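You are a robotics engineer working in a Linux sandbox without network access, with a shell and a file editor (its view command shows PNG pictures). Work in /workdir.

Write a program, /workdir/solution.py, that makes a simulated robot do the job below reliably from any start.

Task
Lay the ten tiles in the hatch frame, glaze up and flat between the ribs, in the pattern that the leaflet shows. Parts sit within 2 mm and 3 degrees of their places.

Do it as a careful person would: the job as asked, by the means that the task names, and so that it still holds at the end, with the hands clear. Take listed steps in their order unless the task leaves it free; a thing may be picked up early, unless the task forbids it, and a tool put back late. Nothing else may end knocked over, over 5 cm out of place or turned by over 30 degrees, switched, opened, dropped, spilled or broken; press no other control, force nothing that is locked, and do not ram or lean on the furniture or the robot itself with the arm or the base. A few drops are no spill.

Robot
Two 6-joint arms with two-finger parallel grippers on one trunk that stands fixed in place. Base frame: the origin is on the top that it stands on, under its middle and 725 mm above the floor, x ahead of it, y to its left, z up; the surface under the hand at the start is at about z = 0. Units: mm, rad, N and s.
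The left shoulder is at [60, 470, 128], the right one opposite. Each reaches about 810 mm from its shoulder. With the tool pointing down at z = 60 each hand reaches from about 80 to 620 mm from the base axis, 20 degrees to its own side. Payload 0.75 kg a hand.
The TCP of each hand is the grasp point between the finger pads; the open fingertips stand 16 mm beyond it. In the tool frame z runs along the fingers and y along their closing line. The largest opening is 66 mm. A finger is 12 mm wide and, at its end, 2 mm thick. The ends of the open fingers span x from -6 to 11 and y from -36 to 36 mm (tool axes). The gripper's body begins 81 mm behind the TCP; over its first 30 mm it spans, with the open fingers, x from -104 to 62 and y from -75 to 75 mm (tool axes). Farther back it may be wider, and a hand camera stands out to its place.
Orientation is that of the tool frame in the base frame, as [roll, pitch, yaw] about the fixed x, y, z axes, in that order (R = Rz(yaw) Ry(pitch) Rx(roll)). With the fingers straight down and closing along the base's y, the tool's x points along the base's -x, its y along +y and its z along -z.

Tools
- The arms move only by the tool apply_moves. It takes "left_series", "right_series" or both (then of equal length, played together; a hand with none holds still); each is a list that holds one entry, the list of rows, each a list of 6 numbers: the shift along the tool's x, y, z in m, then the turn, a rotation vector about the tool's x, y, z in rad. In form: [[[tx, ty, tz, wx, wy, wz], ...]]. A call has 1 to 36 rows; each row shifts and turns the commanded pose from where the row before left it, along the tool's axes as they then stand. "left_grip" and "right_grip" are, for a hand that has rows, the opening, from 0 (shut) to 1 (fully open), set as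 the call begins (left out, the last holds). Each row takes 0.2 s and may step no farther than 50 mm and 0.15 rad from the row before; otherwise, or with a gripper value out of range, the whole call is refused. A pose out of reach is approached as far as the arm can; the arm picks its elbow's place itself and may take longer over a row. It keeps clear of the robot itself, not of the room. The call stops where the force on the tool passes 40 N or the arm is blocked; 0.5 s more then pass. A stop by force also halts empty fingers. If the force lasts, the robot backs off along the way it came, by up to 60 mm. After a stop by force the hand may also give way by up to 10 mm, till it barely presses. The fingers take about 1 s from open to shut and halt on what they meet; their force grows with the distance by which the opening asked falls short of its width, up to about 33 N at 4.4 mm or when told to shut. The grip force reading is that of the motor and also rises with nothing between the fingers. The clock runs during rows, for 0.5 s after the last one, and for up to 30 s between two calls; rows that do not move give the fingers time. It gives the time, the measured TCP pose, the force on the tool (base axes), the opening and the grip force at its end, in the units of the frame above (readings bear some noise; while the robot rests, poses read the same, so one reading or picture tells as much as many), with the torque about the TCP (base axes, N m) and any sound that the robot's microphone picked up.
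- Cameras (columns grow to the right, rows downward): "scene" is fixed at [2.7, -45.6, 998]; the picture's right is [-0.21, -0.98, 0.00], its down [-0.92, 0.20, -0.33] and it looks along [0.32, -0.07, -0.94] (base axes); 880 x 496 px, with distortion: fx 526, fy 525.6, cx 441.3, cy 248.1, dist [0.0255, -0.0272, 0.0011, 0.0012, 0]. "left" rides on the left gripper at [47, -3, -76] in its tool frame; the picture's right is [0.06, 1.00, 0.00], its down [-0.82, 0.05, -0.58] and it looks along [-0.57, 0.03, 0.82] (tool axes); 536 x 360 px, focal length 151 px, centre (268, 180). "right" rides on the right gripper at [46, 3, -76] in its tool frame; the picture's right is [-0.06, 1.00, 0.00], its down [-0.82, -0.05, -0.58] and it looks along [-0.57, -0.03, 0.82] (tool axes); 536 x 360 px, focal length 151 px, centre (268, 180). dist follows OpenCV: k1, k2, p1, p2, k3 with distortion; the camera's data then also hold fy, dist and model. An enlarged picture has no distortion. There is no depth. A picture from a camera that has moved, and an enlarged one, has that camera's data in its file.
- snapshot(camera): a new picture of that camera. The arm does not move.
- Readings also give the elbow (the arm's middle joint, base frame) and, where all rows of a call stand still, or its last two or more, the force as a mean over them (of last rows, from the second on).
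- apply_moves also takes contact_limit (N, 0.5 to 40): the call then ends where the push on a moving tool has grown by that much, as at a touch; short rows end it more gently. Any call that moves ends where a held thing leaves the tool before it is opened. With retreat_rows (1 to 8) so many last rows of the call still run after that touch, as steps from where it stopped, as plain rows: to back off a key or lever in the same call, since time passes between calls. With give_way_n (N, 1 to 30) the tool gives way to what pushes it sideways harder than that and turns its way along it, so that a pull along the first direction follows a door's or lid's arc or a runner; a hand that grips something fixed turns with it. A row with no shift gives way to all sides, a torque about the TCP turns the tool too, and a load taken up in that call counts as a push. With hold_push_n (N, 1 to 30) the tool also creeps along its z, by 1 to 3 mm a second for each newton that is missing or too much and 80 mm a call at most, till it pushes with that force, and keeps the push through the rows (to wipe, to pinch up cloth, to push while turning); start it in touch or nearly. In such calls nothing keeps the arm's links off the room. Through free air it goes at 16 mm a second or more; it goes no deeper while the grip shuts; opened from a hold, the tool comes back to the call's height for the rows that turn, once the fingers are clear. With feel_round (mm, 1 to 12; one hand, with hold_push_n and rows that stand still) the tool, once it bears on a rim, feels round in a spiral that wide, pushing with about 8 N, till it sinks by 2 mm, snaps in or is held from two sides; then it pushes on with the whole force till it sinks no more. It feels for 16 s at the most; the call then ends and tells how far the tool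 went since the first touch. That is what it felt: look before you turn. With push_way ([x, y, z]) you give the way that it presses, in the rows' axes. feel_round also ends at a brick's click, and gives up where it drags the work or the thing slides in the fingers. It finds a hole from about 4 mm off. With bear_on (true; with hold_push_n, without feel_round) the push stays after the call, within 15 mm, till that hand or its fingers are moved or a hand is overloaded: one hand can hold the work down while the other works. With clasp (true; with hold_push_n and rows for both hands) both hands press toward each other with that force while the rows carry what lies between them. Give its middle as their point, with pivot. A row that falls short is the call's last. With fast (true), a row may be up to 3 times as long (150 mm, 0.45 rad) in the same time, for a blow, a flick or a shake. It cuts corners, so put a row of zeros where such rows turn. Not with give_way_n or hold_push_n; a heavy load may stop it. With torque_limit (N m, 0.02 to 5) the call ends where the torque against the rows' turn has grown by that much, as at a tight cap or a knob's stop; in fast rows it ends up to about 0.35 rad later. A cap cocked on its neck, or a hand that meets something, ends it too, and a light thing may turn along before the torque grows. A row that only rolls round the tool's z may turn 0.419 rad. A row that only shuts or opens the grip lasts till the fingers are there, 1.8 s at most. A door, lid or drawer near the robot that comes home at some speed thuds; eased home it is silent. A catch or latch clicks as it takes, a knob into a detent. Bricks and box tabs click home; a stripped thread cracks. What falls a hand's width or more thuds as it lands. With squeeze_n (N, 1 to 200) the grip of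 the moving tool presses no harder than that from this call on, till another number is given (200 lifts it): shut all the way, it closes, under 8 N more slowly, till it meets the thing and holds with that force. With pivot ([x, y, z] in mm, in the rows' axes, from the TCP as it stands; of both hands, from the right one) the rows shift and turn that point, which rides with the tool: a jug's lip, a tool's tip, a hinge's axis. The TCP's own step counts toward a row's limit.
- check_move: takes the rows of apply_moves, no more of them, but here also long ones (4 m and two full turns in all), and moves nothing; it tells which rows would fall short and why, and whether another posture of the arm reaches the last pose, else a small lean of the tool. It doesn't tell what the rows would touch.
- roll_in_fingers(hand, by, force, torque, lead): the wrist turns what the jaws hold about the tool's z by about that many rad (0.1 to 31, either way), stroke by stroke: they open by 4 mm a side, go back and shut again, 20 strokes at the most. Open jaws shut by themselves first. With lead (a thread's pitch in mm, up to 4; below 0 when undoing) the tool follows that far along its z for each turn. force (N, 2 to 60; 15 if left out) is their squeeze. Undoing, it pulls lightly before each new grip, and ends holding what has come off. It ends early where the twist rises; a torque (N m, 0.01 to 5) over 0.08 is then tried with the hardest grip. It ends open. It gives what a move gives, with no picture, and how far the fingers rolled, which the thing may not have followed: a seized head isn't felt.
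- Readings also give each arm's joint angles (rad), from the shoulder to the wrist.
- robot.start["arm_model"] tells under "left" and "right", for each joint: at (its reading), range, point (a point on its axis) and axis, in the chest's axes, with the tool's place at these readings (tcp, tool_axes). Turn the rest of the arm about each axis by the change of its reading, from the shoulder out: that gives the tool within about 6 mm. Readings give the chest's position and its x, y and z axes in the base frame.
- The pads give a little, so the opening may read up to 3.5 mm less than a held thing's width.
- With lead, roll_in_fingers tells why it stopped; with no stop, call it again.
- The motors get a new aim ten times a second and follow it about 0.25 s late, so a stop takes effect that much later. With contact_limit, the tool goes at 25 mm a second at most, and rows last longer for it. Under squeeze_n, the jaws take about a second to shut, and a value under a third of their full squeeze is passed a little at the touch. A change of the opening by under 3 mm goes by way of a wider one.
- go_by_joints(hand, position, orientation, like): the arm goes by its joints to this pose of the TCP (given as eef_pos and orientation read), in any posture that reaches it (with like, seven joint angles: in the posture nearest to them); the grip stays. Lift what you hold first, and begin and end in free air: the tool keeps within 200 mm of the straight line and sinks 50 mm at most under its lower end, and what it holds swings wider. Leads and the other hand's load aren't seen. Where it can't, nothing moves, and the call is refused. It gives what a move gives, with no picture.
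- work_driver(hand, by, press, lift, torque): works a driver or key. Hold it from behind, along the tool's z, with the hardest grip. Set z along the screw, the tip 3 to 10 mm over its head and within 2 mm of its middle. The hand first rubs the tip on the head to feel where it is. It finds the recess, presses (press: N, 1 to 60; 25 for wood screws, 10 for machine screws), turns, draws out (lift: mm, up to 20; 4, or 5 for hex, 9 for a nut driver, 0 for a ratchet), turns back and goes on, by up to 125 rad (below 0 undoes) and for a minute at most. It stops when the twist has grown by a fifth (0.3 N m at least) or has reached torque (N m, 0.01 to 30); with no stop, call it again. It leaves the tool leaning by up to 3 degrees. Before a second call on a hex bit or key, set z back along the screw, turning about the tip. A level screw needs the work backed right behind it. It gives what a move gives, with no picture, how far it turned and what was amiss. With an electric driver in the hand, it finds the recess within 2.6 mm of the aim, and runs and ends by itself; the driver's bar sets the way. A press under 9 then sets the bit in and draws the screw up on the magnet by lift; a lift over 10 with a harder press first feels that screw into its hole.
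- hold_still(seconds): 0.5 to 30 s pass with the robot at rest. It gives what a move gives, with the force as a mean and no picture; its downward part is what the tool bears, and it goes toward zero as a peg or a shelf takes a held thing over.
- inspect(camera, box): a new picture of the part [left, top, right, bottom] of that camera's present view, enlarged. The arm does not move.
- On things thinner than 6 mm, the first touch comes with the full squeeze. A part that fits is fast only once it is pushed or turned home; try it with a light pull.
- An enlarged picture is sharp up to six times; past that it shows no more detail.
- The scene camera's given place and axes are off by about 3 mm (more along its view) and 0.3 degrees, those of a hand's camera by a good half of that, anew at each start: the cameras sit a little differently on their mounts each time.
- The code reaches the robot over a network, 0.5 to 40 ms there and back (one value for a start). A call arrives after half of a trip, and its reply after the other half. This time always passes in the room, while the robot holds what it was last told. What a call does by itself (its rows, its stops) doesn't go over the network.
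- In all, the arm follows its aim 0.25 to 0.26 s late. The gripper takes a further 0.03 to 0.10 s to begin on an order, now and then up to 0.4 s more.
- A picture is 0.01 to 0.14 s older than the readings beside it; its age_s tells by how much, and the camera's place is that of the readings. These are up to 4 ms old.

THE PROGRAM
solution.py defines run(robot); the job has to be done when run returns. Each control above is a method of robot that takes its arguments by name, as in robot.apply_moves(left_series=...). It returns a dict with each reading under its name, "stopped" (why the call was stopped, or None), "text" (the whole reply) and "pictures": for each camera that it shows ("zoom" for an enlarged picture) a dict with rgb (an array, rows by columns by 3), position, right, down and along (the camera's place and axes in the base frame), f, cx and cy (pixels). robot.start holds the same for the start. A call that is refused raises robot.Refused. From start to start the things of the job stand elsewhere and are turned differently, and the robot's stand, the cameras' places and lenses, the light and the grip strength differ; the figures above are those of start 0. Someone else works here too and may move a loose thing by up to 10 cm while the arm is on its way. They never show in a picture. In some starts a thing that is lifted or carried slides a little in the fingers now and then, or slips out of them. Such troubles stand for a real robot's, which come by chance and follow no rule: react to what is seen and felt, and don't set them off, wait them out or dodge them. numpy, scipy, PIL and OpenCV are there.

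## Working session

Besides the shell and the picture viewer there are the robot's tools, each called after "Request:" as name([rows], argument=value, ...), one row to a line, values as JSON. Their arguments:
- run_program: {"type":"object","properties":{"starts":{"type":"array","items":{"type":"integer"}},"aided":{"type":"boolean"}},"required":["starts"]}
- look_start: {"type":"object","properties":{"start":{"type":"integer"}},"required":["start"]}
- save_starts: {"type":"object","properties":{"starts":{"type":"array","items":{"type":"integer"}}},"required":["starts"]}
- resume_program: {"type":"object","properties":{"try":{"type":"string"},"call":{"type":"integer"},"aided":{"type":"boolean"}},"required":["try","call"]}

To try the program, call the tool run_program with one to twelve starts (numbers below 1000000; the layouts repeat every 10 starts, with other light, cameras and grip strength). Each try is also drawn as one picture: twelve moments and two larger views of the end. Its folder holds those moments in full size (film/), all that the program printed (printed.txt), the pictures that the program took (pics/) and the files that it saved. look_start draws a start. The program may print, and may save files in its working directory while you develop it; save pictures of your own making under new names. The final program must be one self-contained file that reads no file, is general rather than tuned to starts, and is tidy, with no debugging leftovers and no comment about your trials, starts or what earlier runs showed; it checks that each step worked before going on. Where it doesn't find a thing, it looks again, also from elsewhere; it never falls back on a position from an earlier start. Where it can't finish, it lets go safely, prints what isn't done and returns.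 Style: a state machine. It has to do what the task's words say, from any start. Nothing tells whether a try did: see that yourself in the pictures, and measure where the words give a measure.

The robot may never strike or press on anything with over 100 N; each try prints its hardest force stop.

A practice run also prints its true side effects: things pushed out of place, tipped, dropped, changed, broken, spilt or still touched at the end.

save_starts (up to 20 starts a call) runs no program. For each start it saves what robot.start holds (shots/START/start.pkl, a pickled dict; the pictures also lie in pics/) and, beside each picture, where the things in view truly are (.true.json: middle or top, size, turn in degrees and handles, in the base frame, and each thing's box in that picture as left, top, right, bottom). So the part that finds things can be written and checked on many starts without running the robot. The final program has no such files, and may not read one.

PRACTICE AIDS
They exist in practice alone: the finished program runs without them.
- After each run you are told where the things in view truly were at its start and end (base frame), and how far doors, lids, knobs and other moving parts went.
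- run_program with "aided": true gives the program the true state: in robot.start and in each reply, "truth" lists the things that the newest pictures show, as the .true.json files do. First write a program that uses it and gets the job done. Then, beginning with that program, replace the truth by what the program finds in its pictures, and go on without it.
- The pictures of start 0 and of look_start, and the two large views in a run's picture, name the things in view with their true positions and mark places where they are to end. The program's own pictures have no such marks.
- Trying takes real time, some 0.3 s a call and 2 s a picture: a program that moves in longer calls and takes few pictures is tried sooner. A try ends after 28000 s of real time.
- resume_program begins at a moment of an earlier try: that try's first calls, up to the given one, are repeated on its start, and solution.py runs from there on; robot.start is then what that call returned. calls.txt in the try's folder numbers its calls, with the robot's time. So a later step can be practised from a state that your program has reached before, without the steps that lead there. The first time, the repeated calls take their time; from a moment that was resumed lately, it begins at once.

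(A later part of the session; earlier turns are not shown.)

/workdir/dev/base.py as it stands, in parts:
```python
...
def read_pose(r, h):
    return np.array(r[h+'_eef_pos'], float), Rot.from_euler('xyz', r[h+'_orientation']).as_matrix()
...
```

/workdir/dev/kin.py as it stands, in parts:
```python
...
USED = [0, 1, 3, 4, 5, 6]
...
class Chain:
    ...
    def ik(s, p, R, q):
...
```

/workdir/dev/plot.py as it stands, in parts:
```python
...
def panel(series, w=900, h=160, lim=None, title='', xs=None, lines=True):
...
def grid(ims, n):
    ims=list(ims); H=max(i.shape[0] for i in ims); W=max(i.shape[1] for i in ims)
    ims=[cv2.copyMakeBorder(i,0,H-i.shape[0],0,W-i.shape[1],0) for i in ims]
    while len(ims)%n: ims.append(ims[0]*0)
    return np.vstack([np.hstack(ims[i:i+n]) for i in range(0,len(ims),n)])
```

```bash
cd /workdir && cat solution.py | tail -120 && cat dev/plot.py
```

```text
    def strip(s, r):
        d = {k: v for k, v in r.items() if k != 'pictures'}
        d['pictures'] = {c: dict(p) for c, p in r.get('pictures', {}).items()}
        return d
    def rows(s, h, p, R, step=40., turn=0.14, n=None):
        p0, R0 = s.cmd[h]
        w = Rot.from_matrix(R0.T @ R).as_rotvec()
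        if n is None:
            n = int(max(1, np.ceil(np.linalg.norm(p-p0)/step), np.ceil(np.linalg.norm(w)/turn)))
        out = []; Rk = R0
        for k in range(n):
            out.append(list(Rk.T @ (p-p0)/n/1000) + list(w/n))
            Rk = Rk @ Rot.from_rotvec(w/n).as_matrix()
        return [[float(v) for v in r] for r in out]
    def move(s, h, p, R, tag='', grip=None, still=0, step=40., n=None, **kw):
        p = np.array(p, float)
        rows = s.rows(h, p, R, step=step, n=n) + [[0.]*6]*still
        a = {h+'_series': [rows]}
        if grip is not None: a[h+'_grip'] = grip
        t = time.time()
        s.r = s.robot.apply_moves(**a, **kw)
        s.cmd[h] = (p, R)
        s.log.append(('move', dict(tag=tag, h=h, grip=grip, wall=time.time()-t, **kw), s.strip(s.r), dict(s.cmd)))
        if s.r['stopped']: print('STOP', tag, s.r['stopped'])
        return s.r
    def look(s, cam, box=None, tag=''):
        t = time.time()
        r = s.robot.snapshot(camera=cam) if box is None else s.robot.inspect(camera=cam, box=box)
        s.log.append(('look', dict(tag=tag, cam=cam, box=box, wall=time.time()-t), s.strip(r), dict(s.cmd)))
        return list(r['pictures'].values())[0]
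    def save(s):
        pickle.dump(s.log, open('log.pkl', 'wb'))
import numpy as np
from scipy.spatial.transform import Rotation as Rot
USED = [0, 1, 3, 4, 5, 6]
def expm(w):
    a = np.linalg.norm(w)
    if a < 1e-12: return np.eye(3)
    k = np.asarray(w)/a
    K = np.array([[0,-k[2],k[1]],[k[2],0,-k[0]],[-k[1],k[0],0]])
    return np.eye(3)+np.sin(a)*K+(1-np.cos(a))*K@K
def logm(R): return Rot.from_matrix(R).as_rotvec()
class Chain:
    def __init__(s, start, h):
        m = start['arm_model'][h]; c = np.array(start['chest position'], float)
        s.at = np.array(m['at'])[USED]
        s.pt = np.array(m['point'])[USED]+c
        ax = np.array(m['axis'])[USED]; s.ax = ax/np.linalg.norm(ax, axis=1)[:, None]
        s.tcp = np.array(m['tcp'])+c
        u, _, vt = np.linalg.svd(np.array(m['tool_axes']).T); s.R = u@vt
        s.range = np.array(m['range'])[USED]
    def fk(s, q, full=False):
        R = np.eye(3); t = np.zeros(3); P = []; A = []
        for i in range(6):
            P.append(R@s.pt[i]+t); A.append(R@s.ax[i])
            E = expm(s.ax[i]*(q[i]-s.at[i]))
            t = t+R@(s.pt[i]-E@s.pt[i]); R = R@E
        p = R@s.tcp+t
        if not full: return p, R@s.R
        P = np.array(P); A = np.array(A)
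        J = np.vstack([np.cross(A, p-P).T, A.T])
        return p, R@s.R, J, P, A
    def ik(s, p, R, q):
        q = np.array(q, float)
        for _ in range(60):
            p1, R1, J, _, _ = s.fk(q, True)
            e = np.r_[p-p1, logm(R@R1.T)*300]; J[3:] *= 300
            if np.abs(e).max() < 1e-3: break
            d = np.linalg.solve(J.T@J+1.0*np.eye(6), J.T@e)
            q += d*min(1, 0.3/np.abs(d).max())
        return q
def joint_rows(g, h, C, qs):
    rows = []
    for q in qs:
        p, R = C.fk(q)
        rows += g.rows(h, p, R, step=49.); g.cmd[h] = (p, R)
    return rows
def play(g, h, rows, tag, **kw):
    g.r = g.robot.apply_moves(**{h+'_series': [rows]})
    g.log.append(('move', dict(tag=tag, h=h, grip=None, wall=0, **kw), g.strip(g.r), dict(g.cmd)))
BOX = [103, 0, 433, 222]
def run(robot):
    g = Rig(robot); rng = np.random.default_rng(int(robot.start['left_eef_pos'][0]*10))
    try:
        fr = [t for t in robot.start['truth'] if t['name'] == 'hatch frame'][0]
        F = np.array(fr['centre'])*[1, 1, 0]
        S = dict(left=np.array([60., 470, 0]), right=np.array([60., -470, 0]))
        for h in S:
            g.move(h, S[h]*[1, 1, 0]+[200, 0, 250], DOWN)
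            g.look(h, [198, 120, 338, 214], 'fing')
        for b in ([0,0,880,496],): g.look('scene', None, 'scene')
        for h in S:
            C = Chain(robot.start, h)
            d = F-S[h]; dist = np.linalg.norm(d); az = np.arctan2(d[1], d[0])
            for k, dy in enumerate([0, 0, -1, -2, -1, 0, 1, 2, 1, 0]):
                far = dist > 560
                yaw = az+dy*(.35 if far else 1.0)+rng.normal()*.1
                R = expm(rng.normal(size=3)*.05) @ rz(yaw) @ DOWN
                p = F+[rng.uniform(-40, 40), rng.uniform(-40, 40), rng.uniform(45, 120)]
                r = np.linalg.norm((p-S[h])[:2])
                if r > 550: p[:2] = S[h][:2]+(p-S[h])[:2]*550/r
                g.move(h, p, R, 'cal'); g.look(h, BOX, 'cal')
            if dist < 560 :
              for rad in (330, 545):
                p = S[h]+rad*d/dist+[0, 0, 60]; R = rz(az+.5)@DOWN
                g.move(h, p, R, 'base')
                q0 = C.ik(p, R, np.array(g.r[h+'_joint angles'])[USED])
                D = np.radians([.23, 1.15, .65, .25, .28, .2]); sag = np.radians([0, 1.0, -.5, 0, 0, 0])
                for k in range(40):
                    q = C.ik(*read_pose(g.r, h), q0)
                    u = D*rng.uniform(.3, 1.9, 6)*np.where(rng.random(6) < .5+np.clip((q0+sag-q)/D*.25, -.5, .5), 1, -1)
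                    back = q-sag+np.sign(u)*np.maximum(np.abs(u)-D, 0)
                    play(g, h, joint_rows(g, h, C, [q-sag+u]*2+[back]), 'pulse', push=q-sag+u, back=back, before=q)
            g.move(h, np.r_[g.cmd[h][0][:2], 150], g.cmd[h][1])
            g.move(h, S[h]*[1, 1, 0]+[200, 0, 250], DOWN)
        for gr in (0.75, 0.35):
            g.move('right', *g.cmd['right'], 'grip', grip=gr, still=4)
            g.look('right', None, f'grip'); g.look('right', [198, 120, 338, 214], 'fing2')
    finally:
        g.save()
import numpy as np, cv2
COL=[(200,0,0),(0,0,220),(0,150,0),(0,140,200),(150,0,150),(0,0,0),(150,150,0)]
def panel(series, w=900, h=160, lim=None, title='', xs=None, lines=True):
    im=np.full((h,w,3),255,np.uint8)
    al=np.concatenate([np.asarray(s,float) for s in series]); al=al[np.isfinite(al)]
    lo,hi=lim if lim else (al.min(),al.max()); hi=max(hi,lo+1e-9)
    n=max(len(s) for s in series)
    for t in np.linspace(lo,hi,5):
        y=int(h-8-(t-lo)/(hi-lo)*(h-16)); cv2.line(im,(60,y),(w,y),(225,225,225)); cv2.putText(im,'%.3g'%t,(0,y+4),0,.38,(0,0,0))
    for k,s in enumerate(series):
        x=np.arange(len(s))/max(n-1,1) if xs is None else (np.asarray(xs[k])-min(map(np.min,xs)))/(max(map(np.max,xs))-min(map(np.min,xs)))
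        pts=[(int(65+a*(w-75)),int(np.clip(h-8-(v-lo)/(hi-lo)*(h-16),-5,h+5))) for a,v in zip(x,s) if np.isfinite(v)]
        for p in pts: cv2.circle(im,p,2,COL[k%7],-1)
        if lines and pts: cv2.polylines(im,[np.array(pts)],False,COL[k%7],1,cv2.LINE_AA)
    cv2.putText(im,title,(70,14),0,.45,(0,0,0)); im[-1]=0
    return im
def grid(ims, n):
    ims=list(ims); H=max(i.shape[0] for i in ims); W=max(i.shape[1] for i in ims)
    ims=[cv2.copyMakeBorder(i,0,H-i.shape[0],0,W-i.shape[1],0) for i in ims]
    while len(ims)%n: ims.append(ims[0]*0)
    return np.vstack([np.hstack(ims[i:i+n]) for i in range(0,len(ims),n)])
```

```bash
cd /workdir && cat dev/fit0.py
```

```text
import numpy as np, cv2, sys
sys.path.insert(0,'/workdir/dev')
from kin import *
from scipy.ndimage import gaussian_filter1d
def pose(R, p):
    T = np.eye(4); T[:3,:3] = R; T[:3,3] = p; return T
def inv(T): return pose(T[:3,:3].T, -T[:3,:3].T@T[:3,3])
def twist(x): return pose(expm(x[3:]), x[:3])
def untwist(T): return np.r_[T[:3,3], logm(T[:3,:3])]
def rz(a): return expm([0,0,a])
def cam_pose(p):
    u,_,vt = np.linalg.svd(np.array([p['right'],p['down'],p['along']]).T)
    return pose(u@vt, p['position'])
OFF=[-0.5]
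def project(pic, T, P):
    X = P@T[:3,:3].T+T[:3,3]
    return pic['f']*X[:,:2]/X[:,2:]+[pic['cx']+OFF[0],pic['cy']+OFF[0]]
def jac(pic, T, P, n):
    X = P@T[:3,:3].T+T[:3,3]
    g = pic['f']/X[:,2:]*np.c_[n, -(n*X[:,:2]).sum(1)/X[:,2]]@T[:3,:3]
    return np.c_[g, np.cross(P, g)]
RIBS = [((-52,-26),(-52,78)),((0,-78),(0,78)),((52,-78),(52,26)),((26,-78),(26,-26)),((-52,26),(104,26)),((-104,-26),(52,-26)),((-52,52),(0,52))]
def rib_samples(z):
    P=[];D=[]
    for a,b in RIBS:
        a=np.array(a,float);b=np.array(b,float);L=np.linalg.norm(b-a);d=(b-a)/L
        for k in range(int(round(L/26))):
            for t in (7.5,13,18.5):
                P.append(np.r_[a+d*(26*k+t),z]);D.append(np.r_[d,0])
    return np.array(P),np.array(D)
def profiles(img, u, t, n, half, s):
    al = np.linspace(-1,1,7)
    g = u[:,None,None,:]+half[:,None,None,None]*al[None,None,:,None]*t[:,None,None,:]+s[None,:,None,None]*n[:,None,None,:]
    g = g.reshape(len(u),-1,2).astype(np.float32)
    v = cv2.remap(img, g[...,0], g[...,1], cv2.INTER_LINEAR, borderMode=cv2.BORDER_CONSTANT, borderValue=(np.nan,)*3)
    return v.reshape(len(u),len(s),7,-1).mean(2)
def fit_ribs(pic, T, sig, reaches=(30,10,4,3), hb=1.0, hh=3.0, z0=3.0, dbg=None):
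    img = np.log(pic['rgb'].astype(np.float32).mean(2)+8)
    dark = cv2.dilate((pic['rgb'].max(2)<62).astype(np.uint8),np.ones((9,9)))
    img[dark>0]=np.nan
    rng=np.random.default_rng(0)
    P0,D=rib_samples(z0); W=np.cross(D,[0,0,1]); sig=np.array(sig,float)
    for it,L in enumerate(reaches):
        u=project(pic,T,P0); t=project(pic,T,P0+D*2.7)-u; half=np.linalg.norm(t,axis=1); t/=half[:,None]; n=np.c_[-t[:,1],t[:,0]]
        e=np.stack([((project(pic,T,P0+o)-u)*n).sum(1) for o in (W*hb,-W*hb,np.array([0,0,hh]))],1)
        mid=(e.max(1)+e.min(1))/2; w=e.max(1)-e.min(1)
        P=P0+np.array([0,0,hh/2])
        s=np.arange(-L-8,L+8.01,.5)
        pr=profiles(img,u+n*mid[:,None],t,n,half,s)[...,0]
        r=np.zeros_like(pr)
        for i in range(len(pr)):
            sg=max(1.0,w[i]*.4)*2
            r[i]=-gaussian_filter1d(pr[i],sg,order=2,truncate=3)*sg**2
        r=np.nan_to_num(r); r[:,np.abs(s)>L]=0
        J=jac(pic,T,P,n)
        if L>5:
            rr=np.clip(r,0,.04); mu=np.zeros(6); C=np.diag(sig**2)*(1 if it==0 else .15)
            for k in range(8):
                X=rng.multivariate_normal(mu,C,3000)
                rs=gaussian_filter1d(rr,max(.5,6-k),axis=1)
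                idx=np.clip(np.round((X@J.T-s[0])*2).astype(int),0,len(s)-1)
                sc=rs[np.arange(len(rs)),idx].sum(1); b=X[np.argsort(-sc)[:60]]
                mu=b[:5].mean(0); C=(b-mu).T@(b-mu)/60
            T=T@twist(mu); continue
        k=np.clip(r.argmax(1),1,len(s)-2); i=np.arange(len(r)); a,b,c=r[i,k-1],r[i,k],r[i,k+1]
        ok=(b>.012)&(a>0)&(c>0)
        d=s[k]+.5*np.where(ok,.5*(a-c)/(a-2*b+c-1e-9),0)
        x=np.zeros(6)
        for _ in range(6):
            res=d-J@x; wt=ok/(1+(res/.6)**2)/.4**2
            H=J.T@(J*wt[:,None])+np.diag(1/sig**2); x=np.linalg.solve(H,J.T@(wt*d))
        T=T@twist(x)
    res=d-J@x
    return T,dict(n=int((ok&(np.abs(res)<1)).sum()),m=int(ok.sum()),rms=float(np.sqrt(np.mean(np.minimum(res[ok]**2,1)))) if ok.any() else 9,sd=np.sqrt(np.diag(np.linalg.inv(H))))
def draw(pic,T,segs,im=None,k=1,col=(0,0,255)):
    if im is None: im=cv2.resize(pic['rgb'][...,::-1],None,fx=k,fy=k,interpolation=cv2.INTER_CUBIC)
    for a,b in segs:
        P=np.linspace(a,b,25); P=P[(P@T[2,:3]+T[2,3])>10]
        for u in (project(pic,T,P)+.5)*k-.5:
            if np.abs(u).max()<5000: cv2.circle(im,tuple(int(round(v)) for v in u),0 if k>1 else 1,col,-1)
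    return im
def box(hx,hy,z): 
    c=[(-hx,-hy,z),(hx,-hy,z),(hx,hy,z),(-hx,hy,z)]
    return [(c[i],c[(i+1)%4]) for i in range(4)]
def seg_samples(segs, step):
    P=[];D=[]
    for a,b in segs:
        a=np.array(a,float);b=np.array(b,float);L=np.linalg.norm(b-a);n=max(1,int(round(L/step)))
        for k in range(n): P.append(a+(b-a)*(k+.5)/n);D.append((b-a)/L)
    return np.array(P),np.array(D)
def direction_field(pic, hidden=None, eps=.012):
    img=cv2.GaussianBlur(np.log(pic['rgb'].astype(np.float32)+10),(0,0),1.0)
    gx=cv2.Sobel(img,cv2.CV_32F,1,0)/8; gy=cv2.Sobel(img,cv2.CV_32F,0,1)/8
    a,b,c=(gx*gx).mean(2),(gy*gy).mean(2),(gx*gy).mean(2)
    G=np.dstack([a-b,2*c])/(a+b+eps**2)[...,None]
    if hidden is not None: G[hidden]=0
    return G
def coarse(pic,T,P,D,sig,G,blurs=(10,8,6,5,4,3,2,1.5),N=1500,seed=0):
    rng=np.random.default_rng(seed); h,w=G.shape[:2]
    X=(P@T[:3,:3].T+T[:3,3]); Dc=D@T[:3,:3].T
    u=project(pic,T,P); keep=(X[:,2]>20)&(np.abs(u-[w/2,h/2])<[w/2+40,h/2+40]).all(1); X=X[keep];Dc=Dc[keep]
    c=X.mean(0); mu=np.zeros(6); C=np.diag(np.array(sig,float)**2); C0=np.linalg.inv(C)
    X=(X-c).astype(np.float32);Dc=Dc.astype(np.float32)
    for k,b in enumerate(blurs):
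        Gb=cv2.GaussianBlur(G,(0,0),b)
        S=rng.multivariate_normal(mu,C,N*(3 if k==0 else 1)); S[0]=mu
        R=Rot.from_rotvec(S[:,3:]).as_matrix().astype(np.float32).transpose(0,2,1)
        Y=X@R+(c+S[:,:3])[:,None].astype(np.float32); E=Dc@R
        uv=Y[...,:2]/Y[...,2:]; t=E[...,:2]-uv*E[...,2:]
        g=cv2.remap(Gb,(uv*pic['f']+[pic['cx']-.5,pic['cy']-.5]).astype(np.float32),None,cv2.INTER_LINEAR)
        sc=(-(g[...,0]*(t[...,0]**2-t[...,1]**2)+g[...,1]*2*t[...,0]*t[...,1])/(t**2).sum(-1)).sum(1)
        o=np.argsort(-sc)[:40]; best=S[o[0]]; mu=S[o[:6]].mean(0); C=(S[o]-mu).T@(S[o]-mu)/40*1.2
    R=expm(mu[3:])
    return pose(R,c+mu[:3]-R@c)@T, sc.max()/len(X)
def solve(J,d,w,sig,scales):
    x=np.zeros(6)
    for c in scales:
        wt=w/(1+((d-J@x)/c)**2)**1
        H=J.T@(J*wt[:,None])+np.diag(1/np.array(sig,float)**2); x=np.linalg.solve(H,J.T@(wt*d))
    return x
def middle(pic,T,P,D,sig,G,reaches=(14,10,7),blur=3):
    Gb=cv2.GaussianBlur(G,(0,0),blur)
    for L in reaches:
        u=project(pic,T,P); t=project(pic,T,P+D*4)-u; half=np.linalg.norm(t,axis=1); t/=half[:,None]; n=np.c_[-t[:,1],t[:,0]]
        s=np.arange(-L,L+.01,.5)
        g=np.nan_to_num(profiles(Gb,u,t,n,half,s))
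        r=g[...,0]*(n[:,:1]**2-n[:,1:]**2)+g[...,1]*2*n[:,:1]*n[:,1:]
        k=r.argmax(1); ok=(r.max(1)>.15)&(k>0)&(k<len(s)-1)
        T=T@twist(solve(jac(pic,T,P,n),s[k],ok/4.,sig,(10,6,4,3,2,2)))
    return T
GEO=dict(floor=8.4,ridge=12.0,base=.9,wall=11.7,top=13.4,ox=5.0,ch=1.4)
def frame_edges(c,g=GEO):
    """-> P, D, outward side vector S, polarity (+1: brighter toward S), class id"""
    out=[]
    P,D=rib_samples(0)
    for p,d in zip(P,D):
        w=np.cross(d,[0,0,1]); k=(p-c)@w
        if k<0: w=-w;k=-k
        k/=c[2]-g['ridge']; steep=k*(g['ridge']-g['floor'])<g['base']
        out.append((p+(w*g['base']+[0,0,g['floor']] if steep else w*.15+[0,0,g['ridge']]),d,w,-1,0 if steep else 1))
        if k<.35: out.append((p-w*g['base']+[0,0,g['floor']],d,w,1,2))
    P,D=seg_samples(box(104,78,0),8)
    for p,d in zip(P,D):
        w=np.cross(d,[0,0,1]); k=(p-c)@w/(c[2]-g['top'])
        if k>0: out.append((p+w*g['ox']+[0,0,g['top']],d,w,0,3))
        if k>.15: out.append((p-w*g['base']+[0,0,g['floor']],d,w,-1,4))
        if k<-.3: out.append((p+w*g['ox'],d,w,1,5))
    return [np.array(v) for v in zip(*out)]
def fit_edges(pic,T,sig,hidden,reaches=(5,3,2,2),g=GEO):
    img=np.log(pic['rgb'].astype(np.float32).mean(2)+30); img[hidden]=np.nan
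    for L in reaches:
        P,D,S,pol,cl=frame_edges(inv(T)[:3,3],g)
        u=project(pic,T,P); t=project(pic,T,P+D*2.7)-u; half=np.linalg.norm(t,axis=1); t/=half[:,None]; n=np.c_[-t[:,1],t[:,0]]
        n*=np.sign(((project(pic,T,P+S*.5)-u)*n).sum(1))[:,None]
        s=np.arange(-L-3,L+3.01,.5)
        r=gaussian_filter1d(profiles(img,u,t,n,half,s)[...,0],1.2,axis=1,order=1,truncate=3)*2
        r=np.nan_to_num(np.where(pol[:,None]==0,np.abs(r),r*pol[:,None])); r[:,np.abs(s)>L]=0
        k=np.clip(r.argmax(1),1,len(s)-2); i=np.arange(len(r)); a,b,c=r[i,k-1],r[i,k],r[i,k+1]
        ok=(b>.02)&(a>0)&(c>0)
        d=s[k]+.5*np.where(ok,.5*(a-c)/(a-2*b+c-1e-9),0)
        J=jac(pic,T,P,n); x=solve(J,d,ok/.4**2*np.where(cl>2,.3,1),sig,(3,2,1,1,.7,.7))
        T=T@twist(x)
    res=d-J@x; mm=res/np.abs((J[:,:3]*S).sum(1)); kk=((P-inv(T)[:3,3])*S).sum(1)/(inv(T)[2,3]-P[:,2])
    return T,dict(n=int((ok&(np.abs(res)<1)).sum()),m=int(ok.sum()),rms=float(np.sqrt(np.mean(np.minimum(res[ok]**2,1)))),res=np.c_[cl,mm,kk,P,S][ok])
def consensus(J, r, s, sig, wgt, rng, M=2500):
    """r: responses in 0..1 along the normals. Best pose step by sampling of peaks."""
    N=len(r); inner=(r[:,1:-1]>r[:,:-2])&(r[:,1:-1]>=r[:,2:])&(r[:,1:-1]>.15)
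    i,k=np.nonzero(inner); k=k+1
    if len(i)<8: return np.zeros(6),0
    a,b,c=r[i,k-1],r[i,k],r[i,k+1]; d=s[k]+(s[1]-s[0])*.5*(a-c)/(a-2*b+c-1e-9)
    sig=np.array(sig,float); Jw=J*sig
    pr=b**3*wgt[i]; pick=rng.choice(len(i),(M,7),p=pr/pr.sum())
    A=Jw[i[pick]]; X=np.linalg.solve(A.transpose(0,2,1)@A/.25+np.eye(6),(A.transpose(0,2,1)@d[pick][...,None])/.25)[...,0]
    X[0]=0
    rs=gaussian_filter1d(r,1.0,axis=1)
    def score(X):
        idx=np.clip(np.round((X@Jw.T-s[0])/(s[1]-s[0])).astype(int),0,len(s)-1)
        return rs[np.arange(N),idx]@wgt-.5*(X**2).sum(1)
    X=X[np.argsort(-score(X))[:40]]; A=Jw[i]
    for cc in (1.5,1.2,1,.8,.6):
        w=b*wgt[i]*np.exp(-.5*((X@A.T-d)/cc)**2)/.25
        X=np.linalg.solve(np.einsum('mn,na,nb->mab',w,A,A,optimize=True)+np.eye(6),((w*d)@A)[...,None])[...,0]
    sc=score(X); x=X[sc.argmax()]
    return x*sig, sc.max(), (i,d-A@x,b)
def frame_feats(c,g=GEO):
    out=[]
    P,D=rib_samples(0)
    for p,d in zip(P,D):
        w=np.cross(d,[0,0,1]); k=(p-c)@w
        if k<0: w=-w
        out.append((p+[0,0,g.get('core',11.0)],d,w,0))
    P,D=seg_samples(box(104,78,0),8)
    for p,d in zip(P,D):
        w=np.cross(d,[0,0,1]); k=(p-c)@w/(c[2]-g['top'])
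        if k>0.1: out.append((p-w*g['base']+[0,0,g['wall']],d,w,1))
    return [np.array(v) for v in zip(*out)]
def fit2(pic,T,sig,hidden,reaches=(12,5,3),g=GEO,seed=0):
    img=np.log(pic['rgb'].astype(np.float32).mean(2)+30); img[hidden]=np.nan; rng=np.random.default_rng(seed)
    for L in reaches:
        P,D,S,cl=frame_feats(inv(T)[:3,3],g)
        u=project(pic,T,P); t=project(pic,T,P+D*2.7)-u; half=np.linalg.norm(t,axis=1); t/=half[:,None]; n=np.c_[-t[:,1],t[:,0]]
        sc=((project(pic,T,P+S)-u)*n).sum(1); n*=np.sign(sc)[:,None]; sc=np.abs(sc)
        s=np.arange(-L-8,L+8.01,.5)
        pr=profiles(img,u,t,n,half,s)[...,0]
        r=gaussian_filter1d(pr,1.5,axis=1,order=1,truncate=3)*2/.08
        for j in np.nonzero(cl==0)[0]:
            sg=max(1.1,.6*sc[j])*2; r[j]=-gaussian_filter1d(pr[j],sg,order=2,truncate=3)*sg**2/.02
        r=np.maximum(np.nan_to_num(r),0); r=r/(1+r); r[:,np.abs(s)>L]=0
        J=jac(pic,T,P,n); x,score,(i,res,b)=consensus(J,r,s,sig,np.where(cl==0,1,.5),rng)
        T=T@twist(x)
    ok=np.abs(res)<1.2; i=i[ok]; res=res[ok]
    kk=((P-inv(T)[:3,3])*S).sum(1)/(inv(T)[2,3]-P[:,2])
    return T,dict(n=len(i),m=int(np.isfinite(pr[:,len(s)//2]).sum()),score=score,rms=float(np.sqrt(np.mean(res**2))),res=np.c_[cl[i],res/sc[i],kk[i],P[i],S[i]])
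```

```bash
cd /workdir && cat dev/an3.py dev/an5.py; ls runs/007_start4 runs/007_start4/pics | head -60; cat runs/007_start4/printed.txt | head -30
```

```text
import pickle
from fit0 import *; from plot import *; from base import read_pose
np.set_printoptions(precision=2, suppress=True, linewidth=200)
L=pickle.load(open('runs/006_start7/log.pkl','rb'))
yaw=np.radians(-87); F=pose(rz(yaw),np.array([321,-71,0])-rz(yaw)@[0,8.5,0])
ims=[];out=[];E=np.eye(4);last=None
SEG=[(np.r_[a_,10.5],np.r_[b,10.5]) for a_,b in RIBS]+box(106,80,12.5)
P,D=seg_samples(SEG,9)
for k,a,r,cmd in L:
    if k=='move': last=r
    if k=='look' and a['tag'] not in ('tile','tiled','side'):
        pic=r['pictures']['zoom']; Cw=cam_pose(pic)
        dark = cv2.dilate((pic['rgb'].max(2)<55).astype(np.uint8),np.ones((9,9)))>0; dark[:220]=False
        G=direction_field(pic,dark)
        if a['tag']=='cal' or out[-1][0]=='cal':
            T,sc=max((coarse(pic,inv(Cw)@F,P,D,[15,15,10,.05,.05,.05],G,(12,10,8,6,5,4,3,2,2,1.5),seed=s) for s in range(2)),key=lambda v:v[1])
        else:
            T,sc=coarse(pic,inv(Cw@E)@F,P,D,[2,2,2,.01,.01,.01],G,(3,2,1.5))
        T,i=fit2(pic,T,[5,5,8,.05,.05,.04],dark)
        E=inv(Cw)@F@inv(T)
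        out.append((a['tag'],T,i,Cw,last,cmd['right'],pic))
        if a['tag']=='cal':
            print('%.2f'%sc,i['n'],i['m'],'%.2f'%i['rms'],E[:3,3],np.degrees(logm(E[:3,:3])))
            ims.append(draw(pic,T,[(np.r_[a_,12],np.r_[b,12]) for a_,b in RIBS]+box(109,83,13)))
pickle.dump(out,open('v/o6.pkl','wb'))
cv2.imwrite('v/a.png',grid(ims[::4],3))
R=np.vstack([o[2]['res'] for o in out if o[0]=='cal'])
cv2.imwrite('v/b.png',grid([panel([R[R[:,0]==c,1]],xs=[R[R[:,0]==c,2]],lim=(-1.5,1.5),w=500,h=200,lines=False,title=f'class {c} k {R[R[:,0]==c,2].min():.2f}..{R[R[:,0]==c,2].max():.2f}') for c in range(2)],2))
import pickle
from fit0 import *; from plot import *; from base import read_pose
from scipy.optimize import least_squares
np.set_printoptions(precision=2, suppress=True, linewidth=200)
out=pickle.load(open('v/o6.pkl','rb'))
st=pickle.load(open('runs/006_start7/log.pkl','rb'))[0][2]; h='right'; C=Chain(st,h)
p,R=read_pose(st,h); M=inv(pose(R,p))@cam_pose(st['pictures'][h])
yaw=np.radians(-87); F=pose(rz(yaw),np.array([321,-71,0])-rz(yaw)@[0,8.5,0])
def qread(r): return C.ik(*read_pose(r,h),np.array(r[h+'_joint angles'])[USED])
def grav(q):
    p,R,J,P,A=C.fk(q,True)
    ms=[(1.0,(P[1]+P[2])/2,2),(1.0,(P[2]+P[4])/2,3),(1.0,P[4]+.4*(p-P[4]),6)]
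    return np.array([sum(m*np.cross(c-P[j],[0,0,-1])@A[j] for m,c,n in ms if j<n) for j in range(6)])/1000
cal=[o for o in out if o[0]=='cal']
Q=[qread(o[4]) for o in cal]; Gv=[grav(q) for q in Q]
def model(x,q,g):
    p,R=C.fk(q+x[:6]+x[6:12]*g); return pose(R,p)@M@twist(x[12:18])
def res(x):
    Fx=F@twist(np.r_[x[18:21],0,0,x[21]]); r=[]
    for o,q,g in zip(cal,Q,Gv):
        A=model(x,q,g)@inv(M); B=Fx@inv(o[1])@inv(M)
        r.append(np.r_[B[:3,3]-A[:3,3],np.degrees(logm(B[:3,:3]@A[:3,:3].T))])
    return np.array(r)
sig=np.r_[[.06]*6,[.1]*6,[1.5]*3,[.005]*3,.5,.5,.5,.008]
r=least_squares(lambda x:np.r_[(res(x)/[.7,.7,.7,.4,.4,.2]).ravel(),x/sig],np.zeros(22),loss='soft_l1',x_scale=sig)
x=r.x; print('off deg',np.degrees(x[:6]),'sag',np.degrees(x[6:12]),'mount',x[12:15],np.degrees(x[15:18]),'frame',x[18:]); print('g',np.mean(Gv,0),np.std(Gv,0))
print(np.c_[res(x),np.array(Q)[:,5]]); print(res(x).std(0))
T0=None
for o in out:
    if o[0]=='cal': continue
    B=F@inv(o[1])@inv(M); q=qread(o[4]); A=model(x,q,grav(q))@inv(M)
    if T0 is None: T0=B; A0=A; c0=o[5][0]
    print('%-8s'%o[0],o[4]['clock'],'cmd',o[5][0]-c0,'seen',B[:3,3]-T0[:3,3],np.degrees(logm(B[:3,:3]@T0[:3,:3].T)),'read',A[:3,3]-A0[:3,3],np.degrees(q-C.ik(*o[5],q)))
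runs/007_start4:
calls.txt
film
film.png
log.pkl
pics
printed.txt
solution.py

runs/007_start4/pics:
000_left.json
000_left.png
000_right.json
000_right.png
000_scene.json
000_scene.png
002_zoom.json
002_zoom.png
004_zoom.json
004_zoom.png
005_scene.json
005_scene.png
007_zoom.json
007_zoom.png
009_zoom.json
009_zoom.png
012_zoom.json
012_zoom.png
014_zoom.json
014_zoom.png
016_zoom.json
016_zoom.png
019_zoom.json
019_zoom.png
021_zoom.json
021_zoom.png
023_zoom.json
023_zoom.png
026_zoom.json
026_zoom.png
028_zoom.json
028_zoom.png
131_zoom.json
131_zoom.png
133_zoom.json
133_zoom.png
135_zoom.json
135_zoom.png
137_zoom.json
137_zoom.png
140_zoom.json
140_zoom.png
142_zoom.json
142_zoom.png
144_zoom.json
144_zoom.png
146_zoom.json
146_zoom.png
148_zoom.json
148_zoom.png
```

View /workdir/start0/pics/000_scene.png

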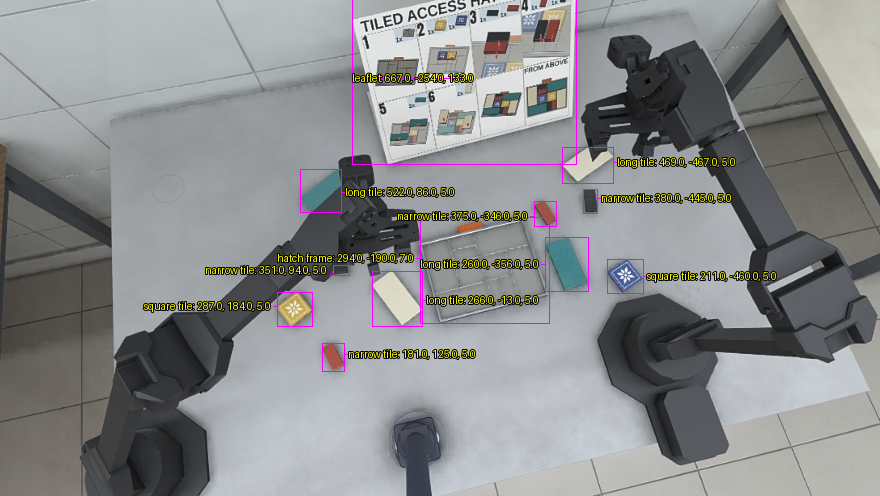

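```bash
cd /workdir && cat > dev/an6.py <<'EOF'
import pickle
from fit0 import *; from plot import *; from base import read_pose
np.set_printoptions(precision=2, suppress=True, linewidth=200)
rows=[];ims=[]
for s in (4,12,23,36):
    L=pickle.load(open(f'runs/007_start{s}/log.pkl','rb')); st=L[0][2]
    U=[];Dq=[];B=[];grp=[];g=0
    for k,a,r,cmd in L:
        if k=='move' and a['tag']=='base': g+=1; C=Chain(st,a['h']); print(s,a['h'],r['clock'])
        if k=='move' and a['tag']=='pulse':
            h=a['h']; q=C.ik(*read_pose(r,h),a['before'])
            U.append(np.degrees(a['push']-a['before'])); Dq.append(np.degrees(q-a['before'])); B.append(np.degrees(a['back']-q)); grp.append(g)
    U=np.array(U);Dq=np.array(Dq);grp=np.array(grp)
    print(len(U))
    if not len(U): continue
    for j in range(6):
        ims.append(panel([Dq[grp==g,j] for g in np.unique(grp)],xs=[U[grp==g,j] for g in np.unique(grp)],w=300,h=220,lines=False,title=f's{s} j{j+1} u {U[:,j].min():.2f}..{U[:,j].max():.2f}'))
cv2.imwrite('v/a.png',grid(ims,6))
EOF
python3 dev/an6.py
```

```text
4 left 27.4
4 left 74.5
80
12 right 45.9
12 right 93.8
80
23 right 45.4
23 right 93.4
80
36 left 26.4
36 left 73.2
80
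```

View /workdir/v/a.png

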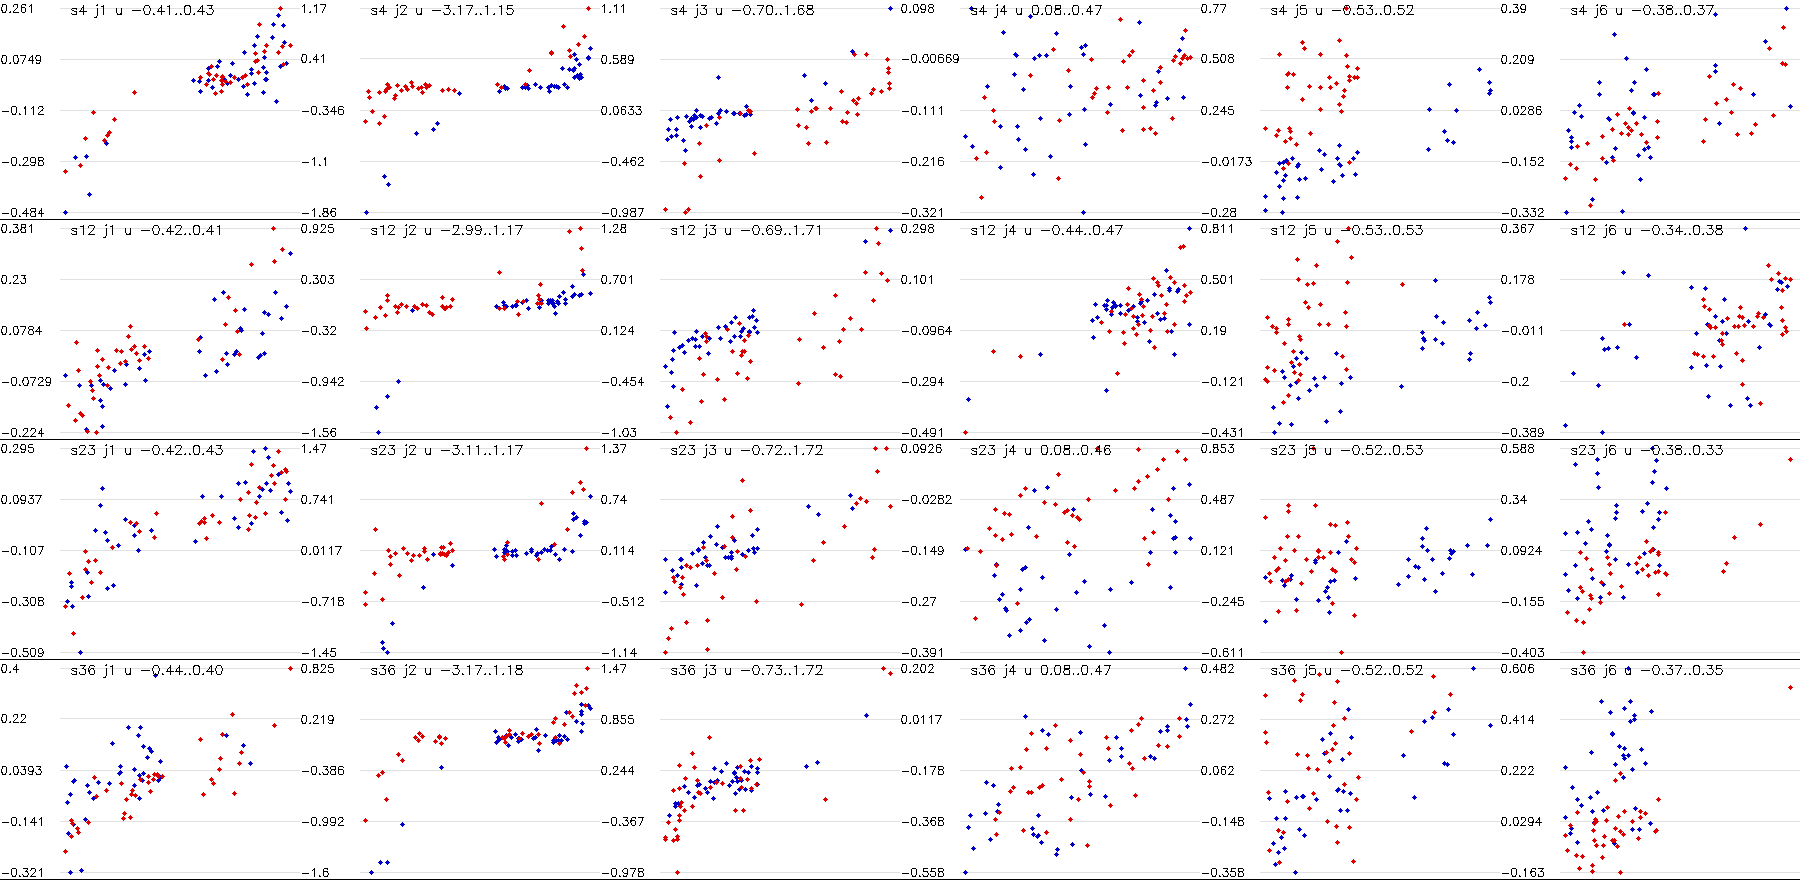

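```bash
cd /workdir && cat > dev/an6.py <<'EOF'
import pickle
from fit0 import *; from plot import *; from base import read_pose
from scipy.optimize import least_squares
np.set_printoptions(precision=2, suppress=True, linewidth=200)
ims=[]
for s in (4,12,23,36):
    L=pickle.load(open(f'runs/007_start{s}/log.pkl','rb')); st=L[0][2]
    D=[];g=0
    for k,a,r,cmd in L:
        if k=='move' and a['tag']=='base': g+=1; C=Chain(st,a['h'])
        if k=='move' and a['tag']=='pulse':
            h=a['h']; q=C.ik(*read_pose(r,h),a['before'])
            D.append(np.degrees([a['before'],a['push'],a['back'],q,np.array(r[h+'_joint angles'])[USED]]))
    D=np.array(D)
    for g in (0,1):
        d=D[g*40:g*40+40]; print(s,g,'q',d[0,0],d[-1,0])
        out=[]
        for j in range(6):
            def mod(x):
                q=d[:,0,j].copy(); n,w,c,gn=x
                for u,t in ((d[:,1,j],.4),(d[:,2,j],.7)):
                    e=u+n-q; q=q+gn*np.sign(e)*np.maximum(np.abs(e)-w,0); q=q+c*t*(u+n-q)
                return q-d[:,3,j]
            b=min((least_squares(lambda x:np.r_[mod(x),.03*(x[3]-1),.1*(x[2]-.05)],[n0,w0,.05,1]) for n0 in(-.5,0,.5,1) for w0 in (.1,.5,1.2)),key=lambda r:r.cost)
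            out.append(np.r_[b.x,mod(b.x).std()])
        print(np.array(out).T)
        if s in(4,12):
          for j in range(6):
            ims.append(panel([d[:,3,j]-d[:,2,j],d[:,3,j]-d[:,4,j]],w=300,h=200,title=f's{s} j{j+1} q-back, q-printed'))
cv2.imwrite('v/a.png',grid(ims,6))
EOF
python3 dev/an6.py
```

```text
4 0 q [ 52.83   5.32 118.56  -0.33  57.24  28.47] [ 52.65   2.96 120.07  -3.21  57.7   29.11]
[[-0.14  0.32  0.   -0.45  0.09  0.08]
 [ 0.13  0.98  0.37 -0.42  0.1   0.09]
 [-0.18  0.08 -0.18 -0.01 -0.32 -0.13]
 [ 0.98  0.95  0.8   0.06  1.31  1.55]
 [ 0.07  0.1   0.1   0.1   0.08  0.14]]
4 1 q [52.93 42.76 56.45 -0.61 81.18 28.89] [52.43 45.67 55.67 -3.47 94.12 28.28]
[[-0.09  1.44 -0.66  0.82  0.38 -0.01]
 [ 0.14  1.07  0.55  0.93 -0.12  0.06]
 [-0.06 -0.02  0.3  -0.16  0.05  0.05]
 [ 0.88  0.6   1.07  0.39  0.69  1.16]
 [ 0.04  0.14  0.19  0.07  0.17  0.07]]
12 0 q [ 54.35   5.24 118.75  -0.32  57.15 -28.63] [ 54.64   1.44 121.56  -1.59  56.95 -29.67]
[[ 0.83  0.46  0.05 -0.19  0.   -0.06]
 [ 0.7   1.62  0.4   0.22  0.14  0.21]
 [-0.2   0.16 -0.46  0.26 -0.39 -0.38]
 [ 0.61  2.1   1.51  2.04  1.56  1.76]
 [ 0.07  0.09  0.12  0.08  0.13  0.14]]
12 1 q [ 54.4   42.27  56.5   -0.31  81.11 -29.29] [ 54.75  44.42  54.55  -1.5   89.18 -29.08]
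[[ 0.07  1.27 -0.53 -0.15  0.34  0.09]
 [ 0.18  1.45  0.78  0.43 -0.2   0.32]
 [ 0.28  0.05  0.42  0.69 -0.16 -0.14]
 [ 1.22  0.83  3.9   3.26  0.51  0.99]
 [ 0.07  0.12  0.26  0.08  0.22  0.09]]
23 0 q [ 52.31   5.2  118.69  -0.42  57.47 -27.7 ] [ 51.84   2.56 122.62  -8.3   56.82 -20.16]
[[-0.76  0.51 -0.12  0.61 -0.02 -0.42]
 [ 0.7   1.19  0.18  0.93  0.15  0.51]
 [-0.24  0.07 -1.15 -0.29  0.68 -0.47]
 [ 0.92  1.29  1.27  1.37  1.78  0.63]
 [ 0.11  0.11  0.13  0.09  0.12  0.19]]
23 1 q [ 52.12  43.39  54.97  -0.52  81.68 -28.27] [ 51.78  45.18  56.3   -2.95  84.04 -28.52]
[[-0.03  1.13 -0.34  0.79 -0.19  1.93]
 [ 0.19  1.78  0.22  0.83  0.01  1.82]
 [ 0.11  0.19 -2.93 -0.19 -0.02 -0.15]
 [ 1.11  2.79  0.95  0.51  1.63  1.54]
 [ 0.06  0.18  0.37  0.07  0.25  0.1 ]]
36 0 q [ 56.43   5.34 118.48  -0.4   57.21  29.  ] [ 57.15   1.31 122.79  -9.39  57.56  37.74]
[[-303.68    0.28   -0.11  626.14   -1.68    2.56]
 [ 303.78    1.05    0.63  626.37    1.6     2.4 ]
 [  -0.      0.03    0.57   -0.     -0.17    0.03]
 [   0.71    0.95    1.32    1.59    0.91    1.75]
 [   0.1     0.08    0.09    0.13    0.12    0.15]]
36 1 q [56.53 42.06 57.5  -0.51 80.32 29.21] [55.89 44.27 56.78 -7.88 84.26 28.81]
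[[  0.03   0.9   -0.34  -0.36   0.34 184.52]
 [  0.11   1.34   0.77  -0.08   0.18 184.48]
 [  0.29   0.02  -0.35  -0.09  -0.27  -0.  ]
 [  1.46   0.92   2.2    0.44   0.84   1.49]
 [  0.06   0.1    0.25   0.11   0.21   0.07]]
```

View /workdir/v/a.png

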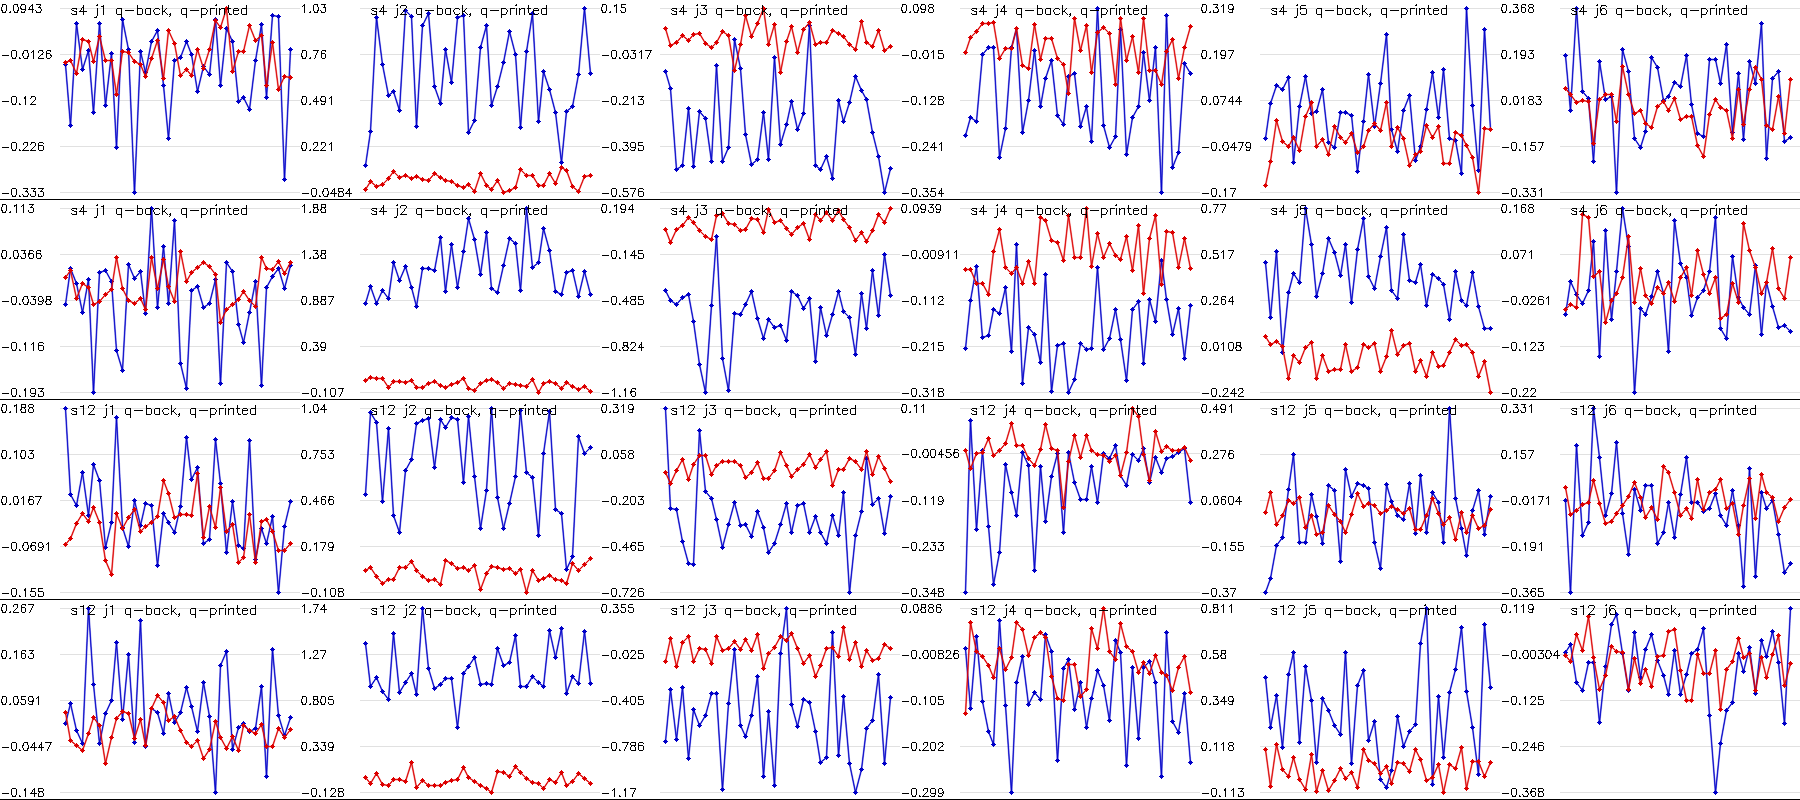

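```bash
cd /workdir
python3 - <<'EOF'
import json,pickle,numpy as np
np.set_printoptions(precision=0,suppress=True,linewidth=200)
import glob
for s in range(10):
    T={}
    for f in sorted(glob.glob(f'shots/{s}/pics/*.true.json')):
        d=json.load(open(f))
        if s==0 and 'scene' in f: print(json.dumps(d)[:900])
        for t in (d if isinstance(d,list) else d.get('things',d)):
            if t['name'] in('leaflet','hatch frame'): T[t['name']]=t
    print(s,[(k,v.get('centre'),v.get('size'),v.get('yaw',v.get('turn'))) for k,v in T.items()])
st=pickle.load(open('shots/0/start.pkl','rb')); print({k:(v if k!='rgb' else v.shape) for k,v in st['pictures']['scene'].items()})
EOF
```

```text
{"time_s": 0.0, "things": [{"name": "hatch frame", "centre": [294.0, -190.0, 7.0], "size": [218.0, 183.0, 13.0], "yaw": -88.0, "tilt": 0, "foot_top_z": [0.0, 13.0], "box": [420, 217, 549, 323]}, {"name": "long tile", "centre": [260.0, -356.0, 5.0], "size": [101.0, 49.0, 10.0], "yaw": 5.0, "tilt": 0, "foot_top_z": [0.0, 10.0], "box": [545, 237, 588, 291]}, {"name": "long tile", "centre": [522.0, 86.0, 5.0], "size": [101.0, 49.0, 10.0], "yaw": -60.0, "tilt": 0, "foot_top_z": [0.0, 10.0], "box": [300, 169, 341, 212]}, {"name": "long tile", "centre": [469.0, -467.0, 5.0], "size": [101.0, 49.0, 10.0], "yaw": -67.0, "tilt": 0, "foot_top_z": [0.0, 10.0], "box": [562, 147, 613, 183]}, {"name": "long tile", "centre": [266.0, -13.0, 5.0], "size": [101.0, 49.0, 10.0], "yaw": 25.0, "tilt": 0, "foot_top_z": [0.0, 10.0], "box": [372, 271, 422, 326]}, {"name": "square tile", "centre": [211.0, -460.0, 5
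0 [('hatch frame', [294.0, -190.0, 7.0], [218.0, 183.0, 13.0], -88.0), ('leaflet', [667.0, -254.0, 133.0], [420.0, 193.0, 265.0], -86.0)]
1 [('hatch frame', [279.0, -131.0, 7.0], [218.0, 183.0, 13.0], -94.0), ('leaflet', [623.0, -213.0, 133.0], [420.0, 193.0, 265.0], -108.0)]
2 [('hatch frame', [315.0, -111.0, 7.0], [218.0, 183.0, 13.0], -101.0), ('leaflet', [658.0, -221.0, 133.0], [420.0, 193.0, 265.0], -95.0)]
3 [('hatch frame', [289.0, -176.0, 7.0], [218.0, 183.0, 13.0], -110.0), ('leaflet', [660.0, -281.0, 133.0], [420.0, 193.0, 265.0], -83.0)]
4 [('hatch frame', [358.0, 73.0, 7.0], [218.0, 183.0, 13.0], -124.0), ('leaflet', [680.0, 74.0, 133.0], [420.0, 193.0, 265.0], -92.0)]
5 [('hatch frame', [305.0, -189.0, 7.0], [218.0, 183.0, 13.0], -94.0), ('leaflet', [659.0, -221.0, 133.0], [420.0, 193.0, 265.0], -89.0)]
6 [('hatch frame', [329.0, 67.0, 7.0], [218.0, 183.0, 13.0], -102.0), ('leaflet', [678.0, 19.0, 133.0], [420.0, 193.0, 265.0], -88.0)]
7 [('hatch frame', [321.0, -71.0, 7.0], [218.0, 183.0, 13.0], -87.0), ('leaflet', [661.0, -113.0, 133.0], [420.0, 193.0, 265.0], -96.0)]
8 [('hatch frame', [351.0, -144.0, 7.0], [218.0, 183.0, 13.0], -98.0), ('leaflet', [641.0, -235.0, 133.0], [420.0, 193.0, 265.0], -92.0)]
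9 [('hatch frame', [335.0, -118.0, 7.0], [218.0, 183.0, 13.0], -92.0), ('leaflet', [614.0, -256.0, 133.0], [420.0, 193.0, 265.0], -105.0)]
{'position': array([  3., -46., 998.]), 'right': array([-0., -1.,  0.]), 'down': array([-1.,  0., -0.]), 'along': array([ 0., -0., -1.]), 'f': 526.0, 'cx': 441.3, 'cy': 248.1, 'fy': 525.6, 'dist': array([ 0., -0.,  0.,  0.,  0.]), 'model': 'radial', 'age_s': 0.052, 'rgb': (496, 880, 3)}
```

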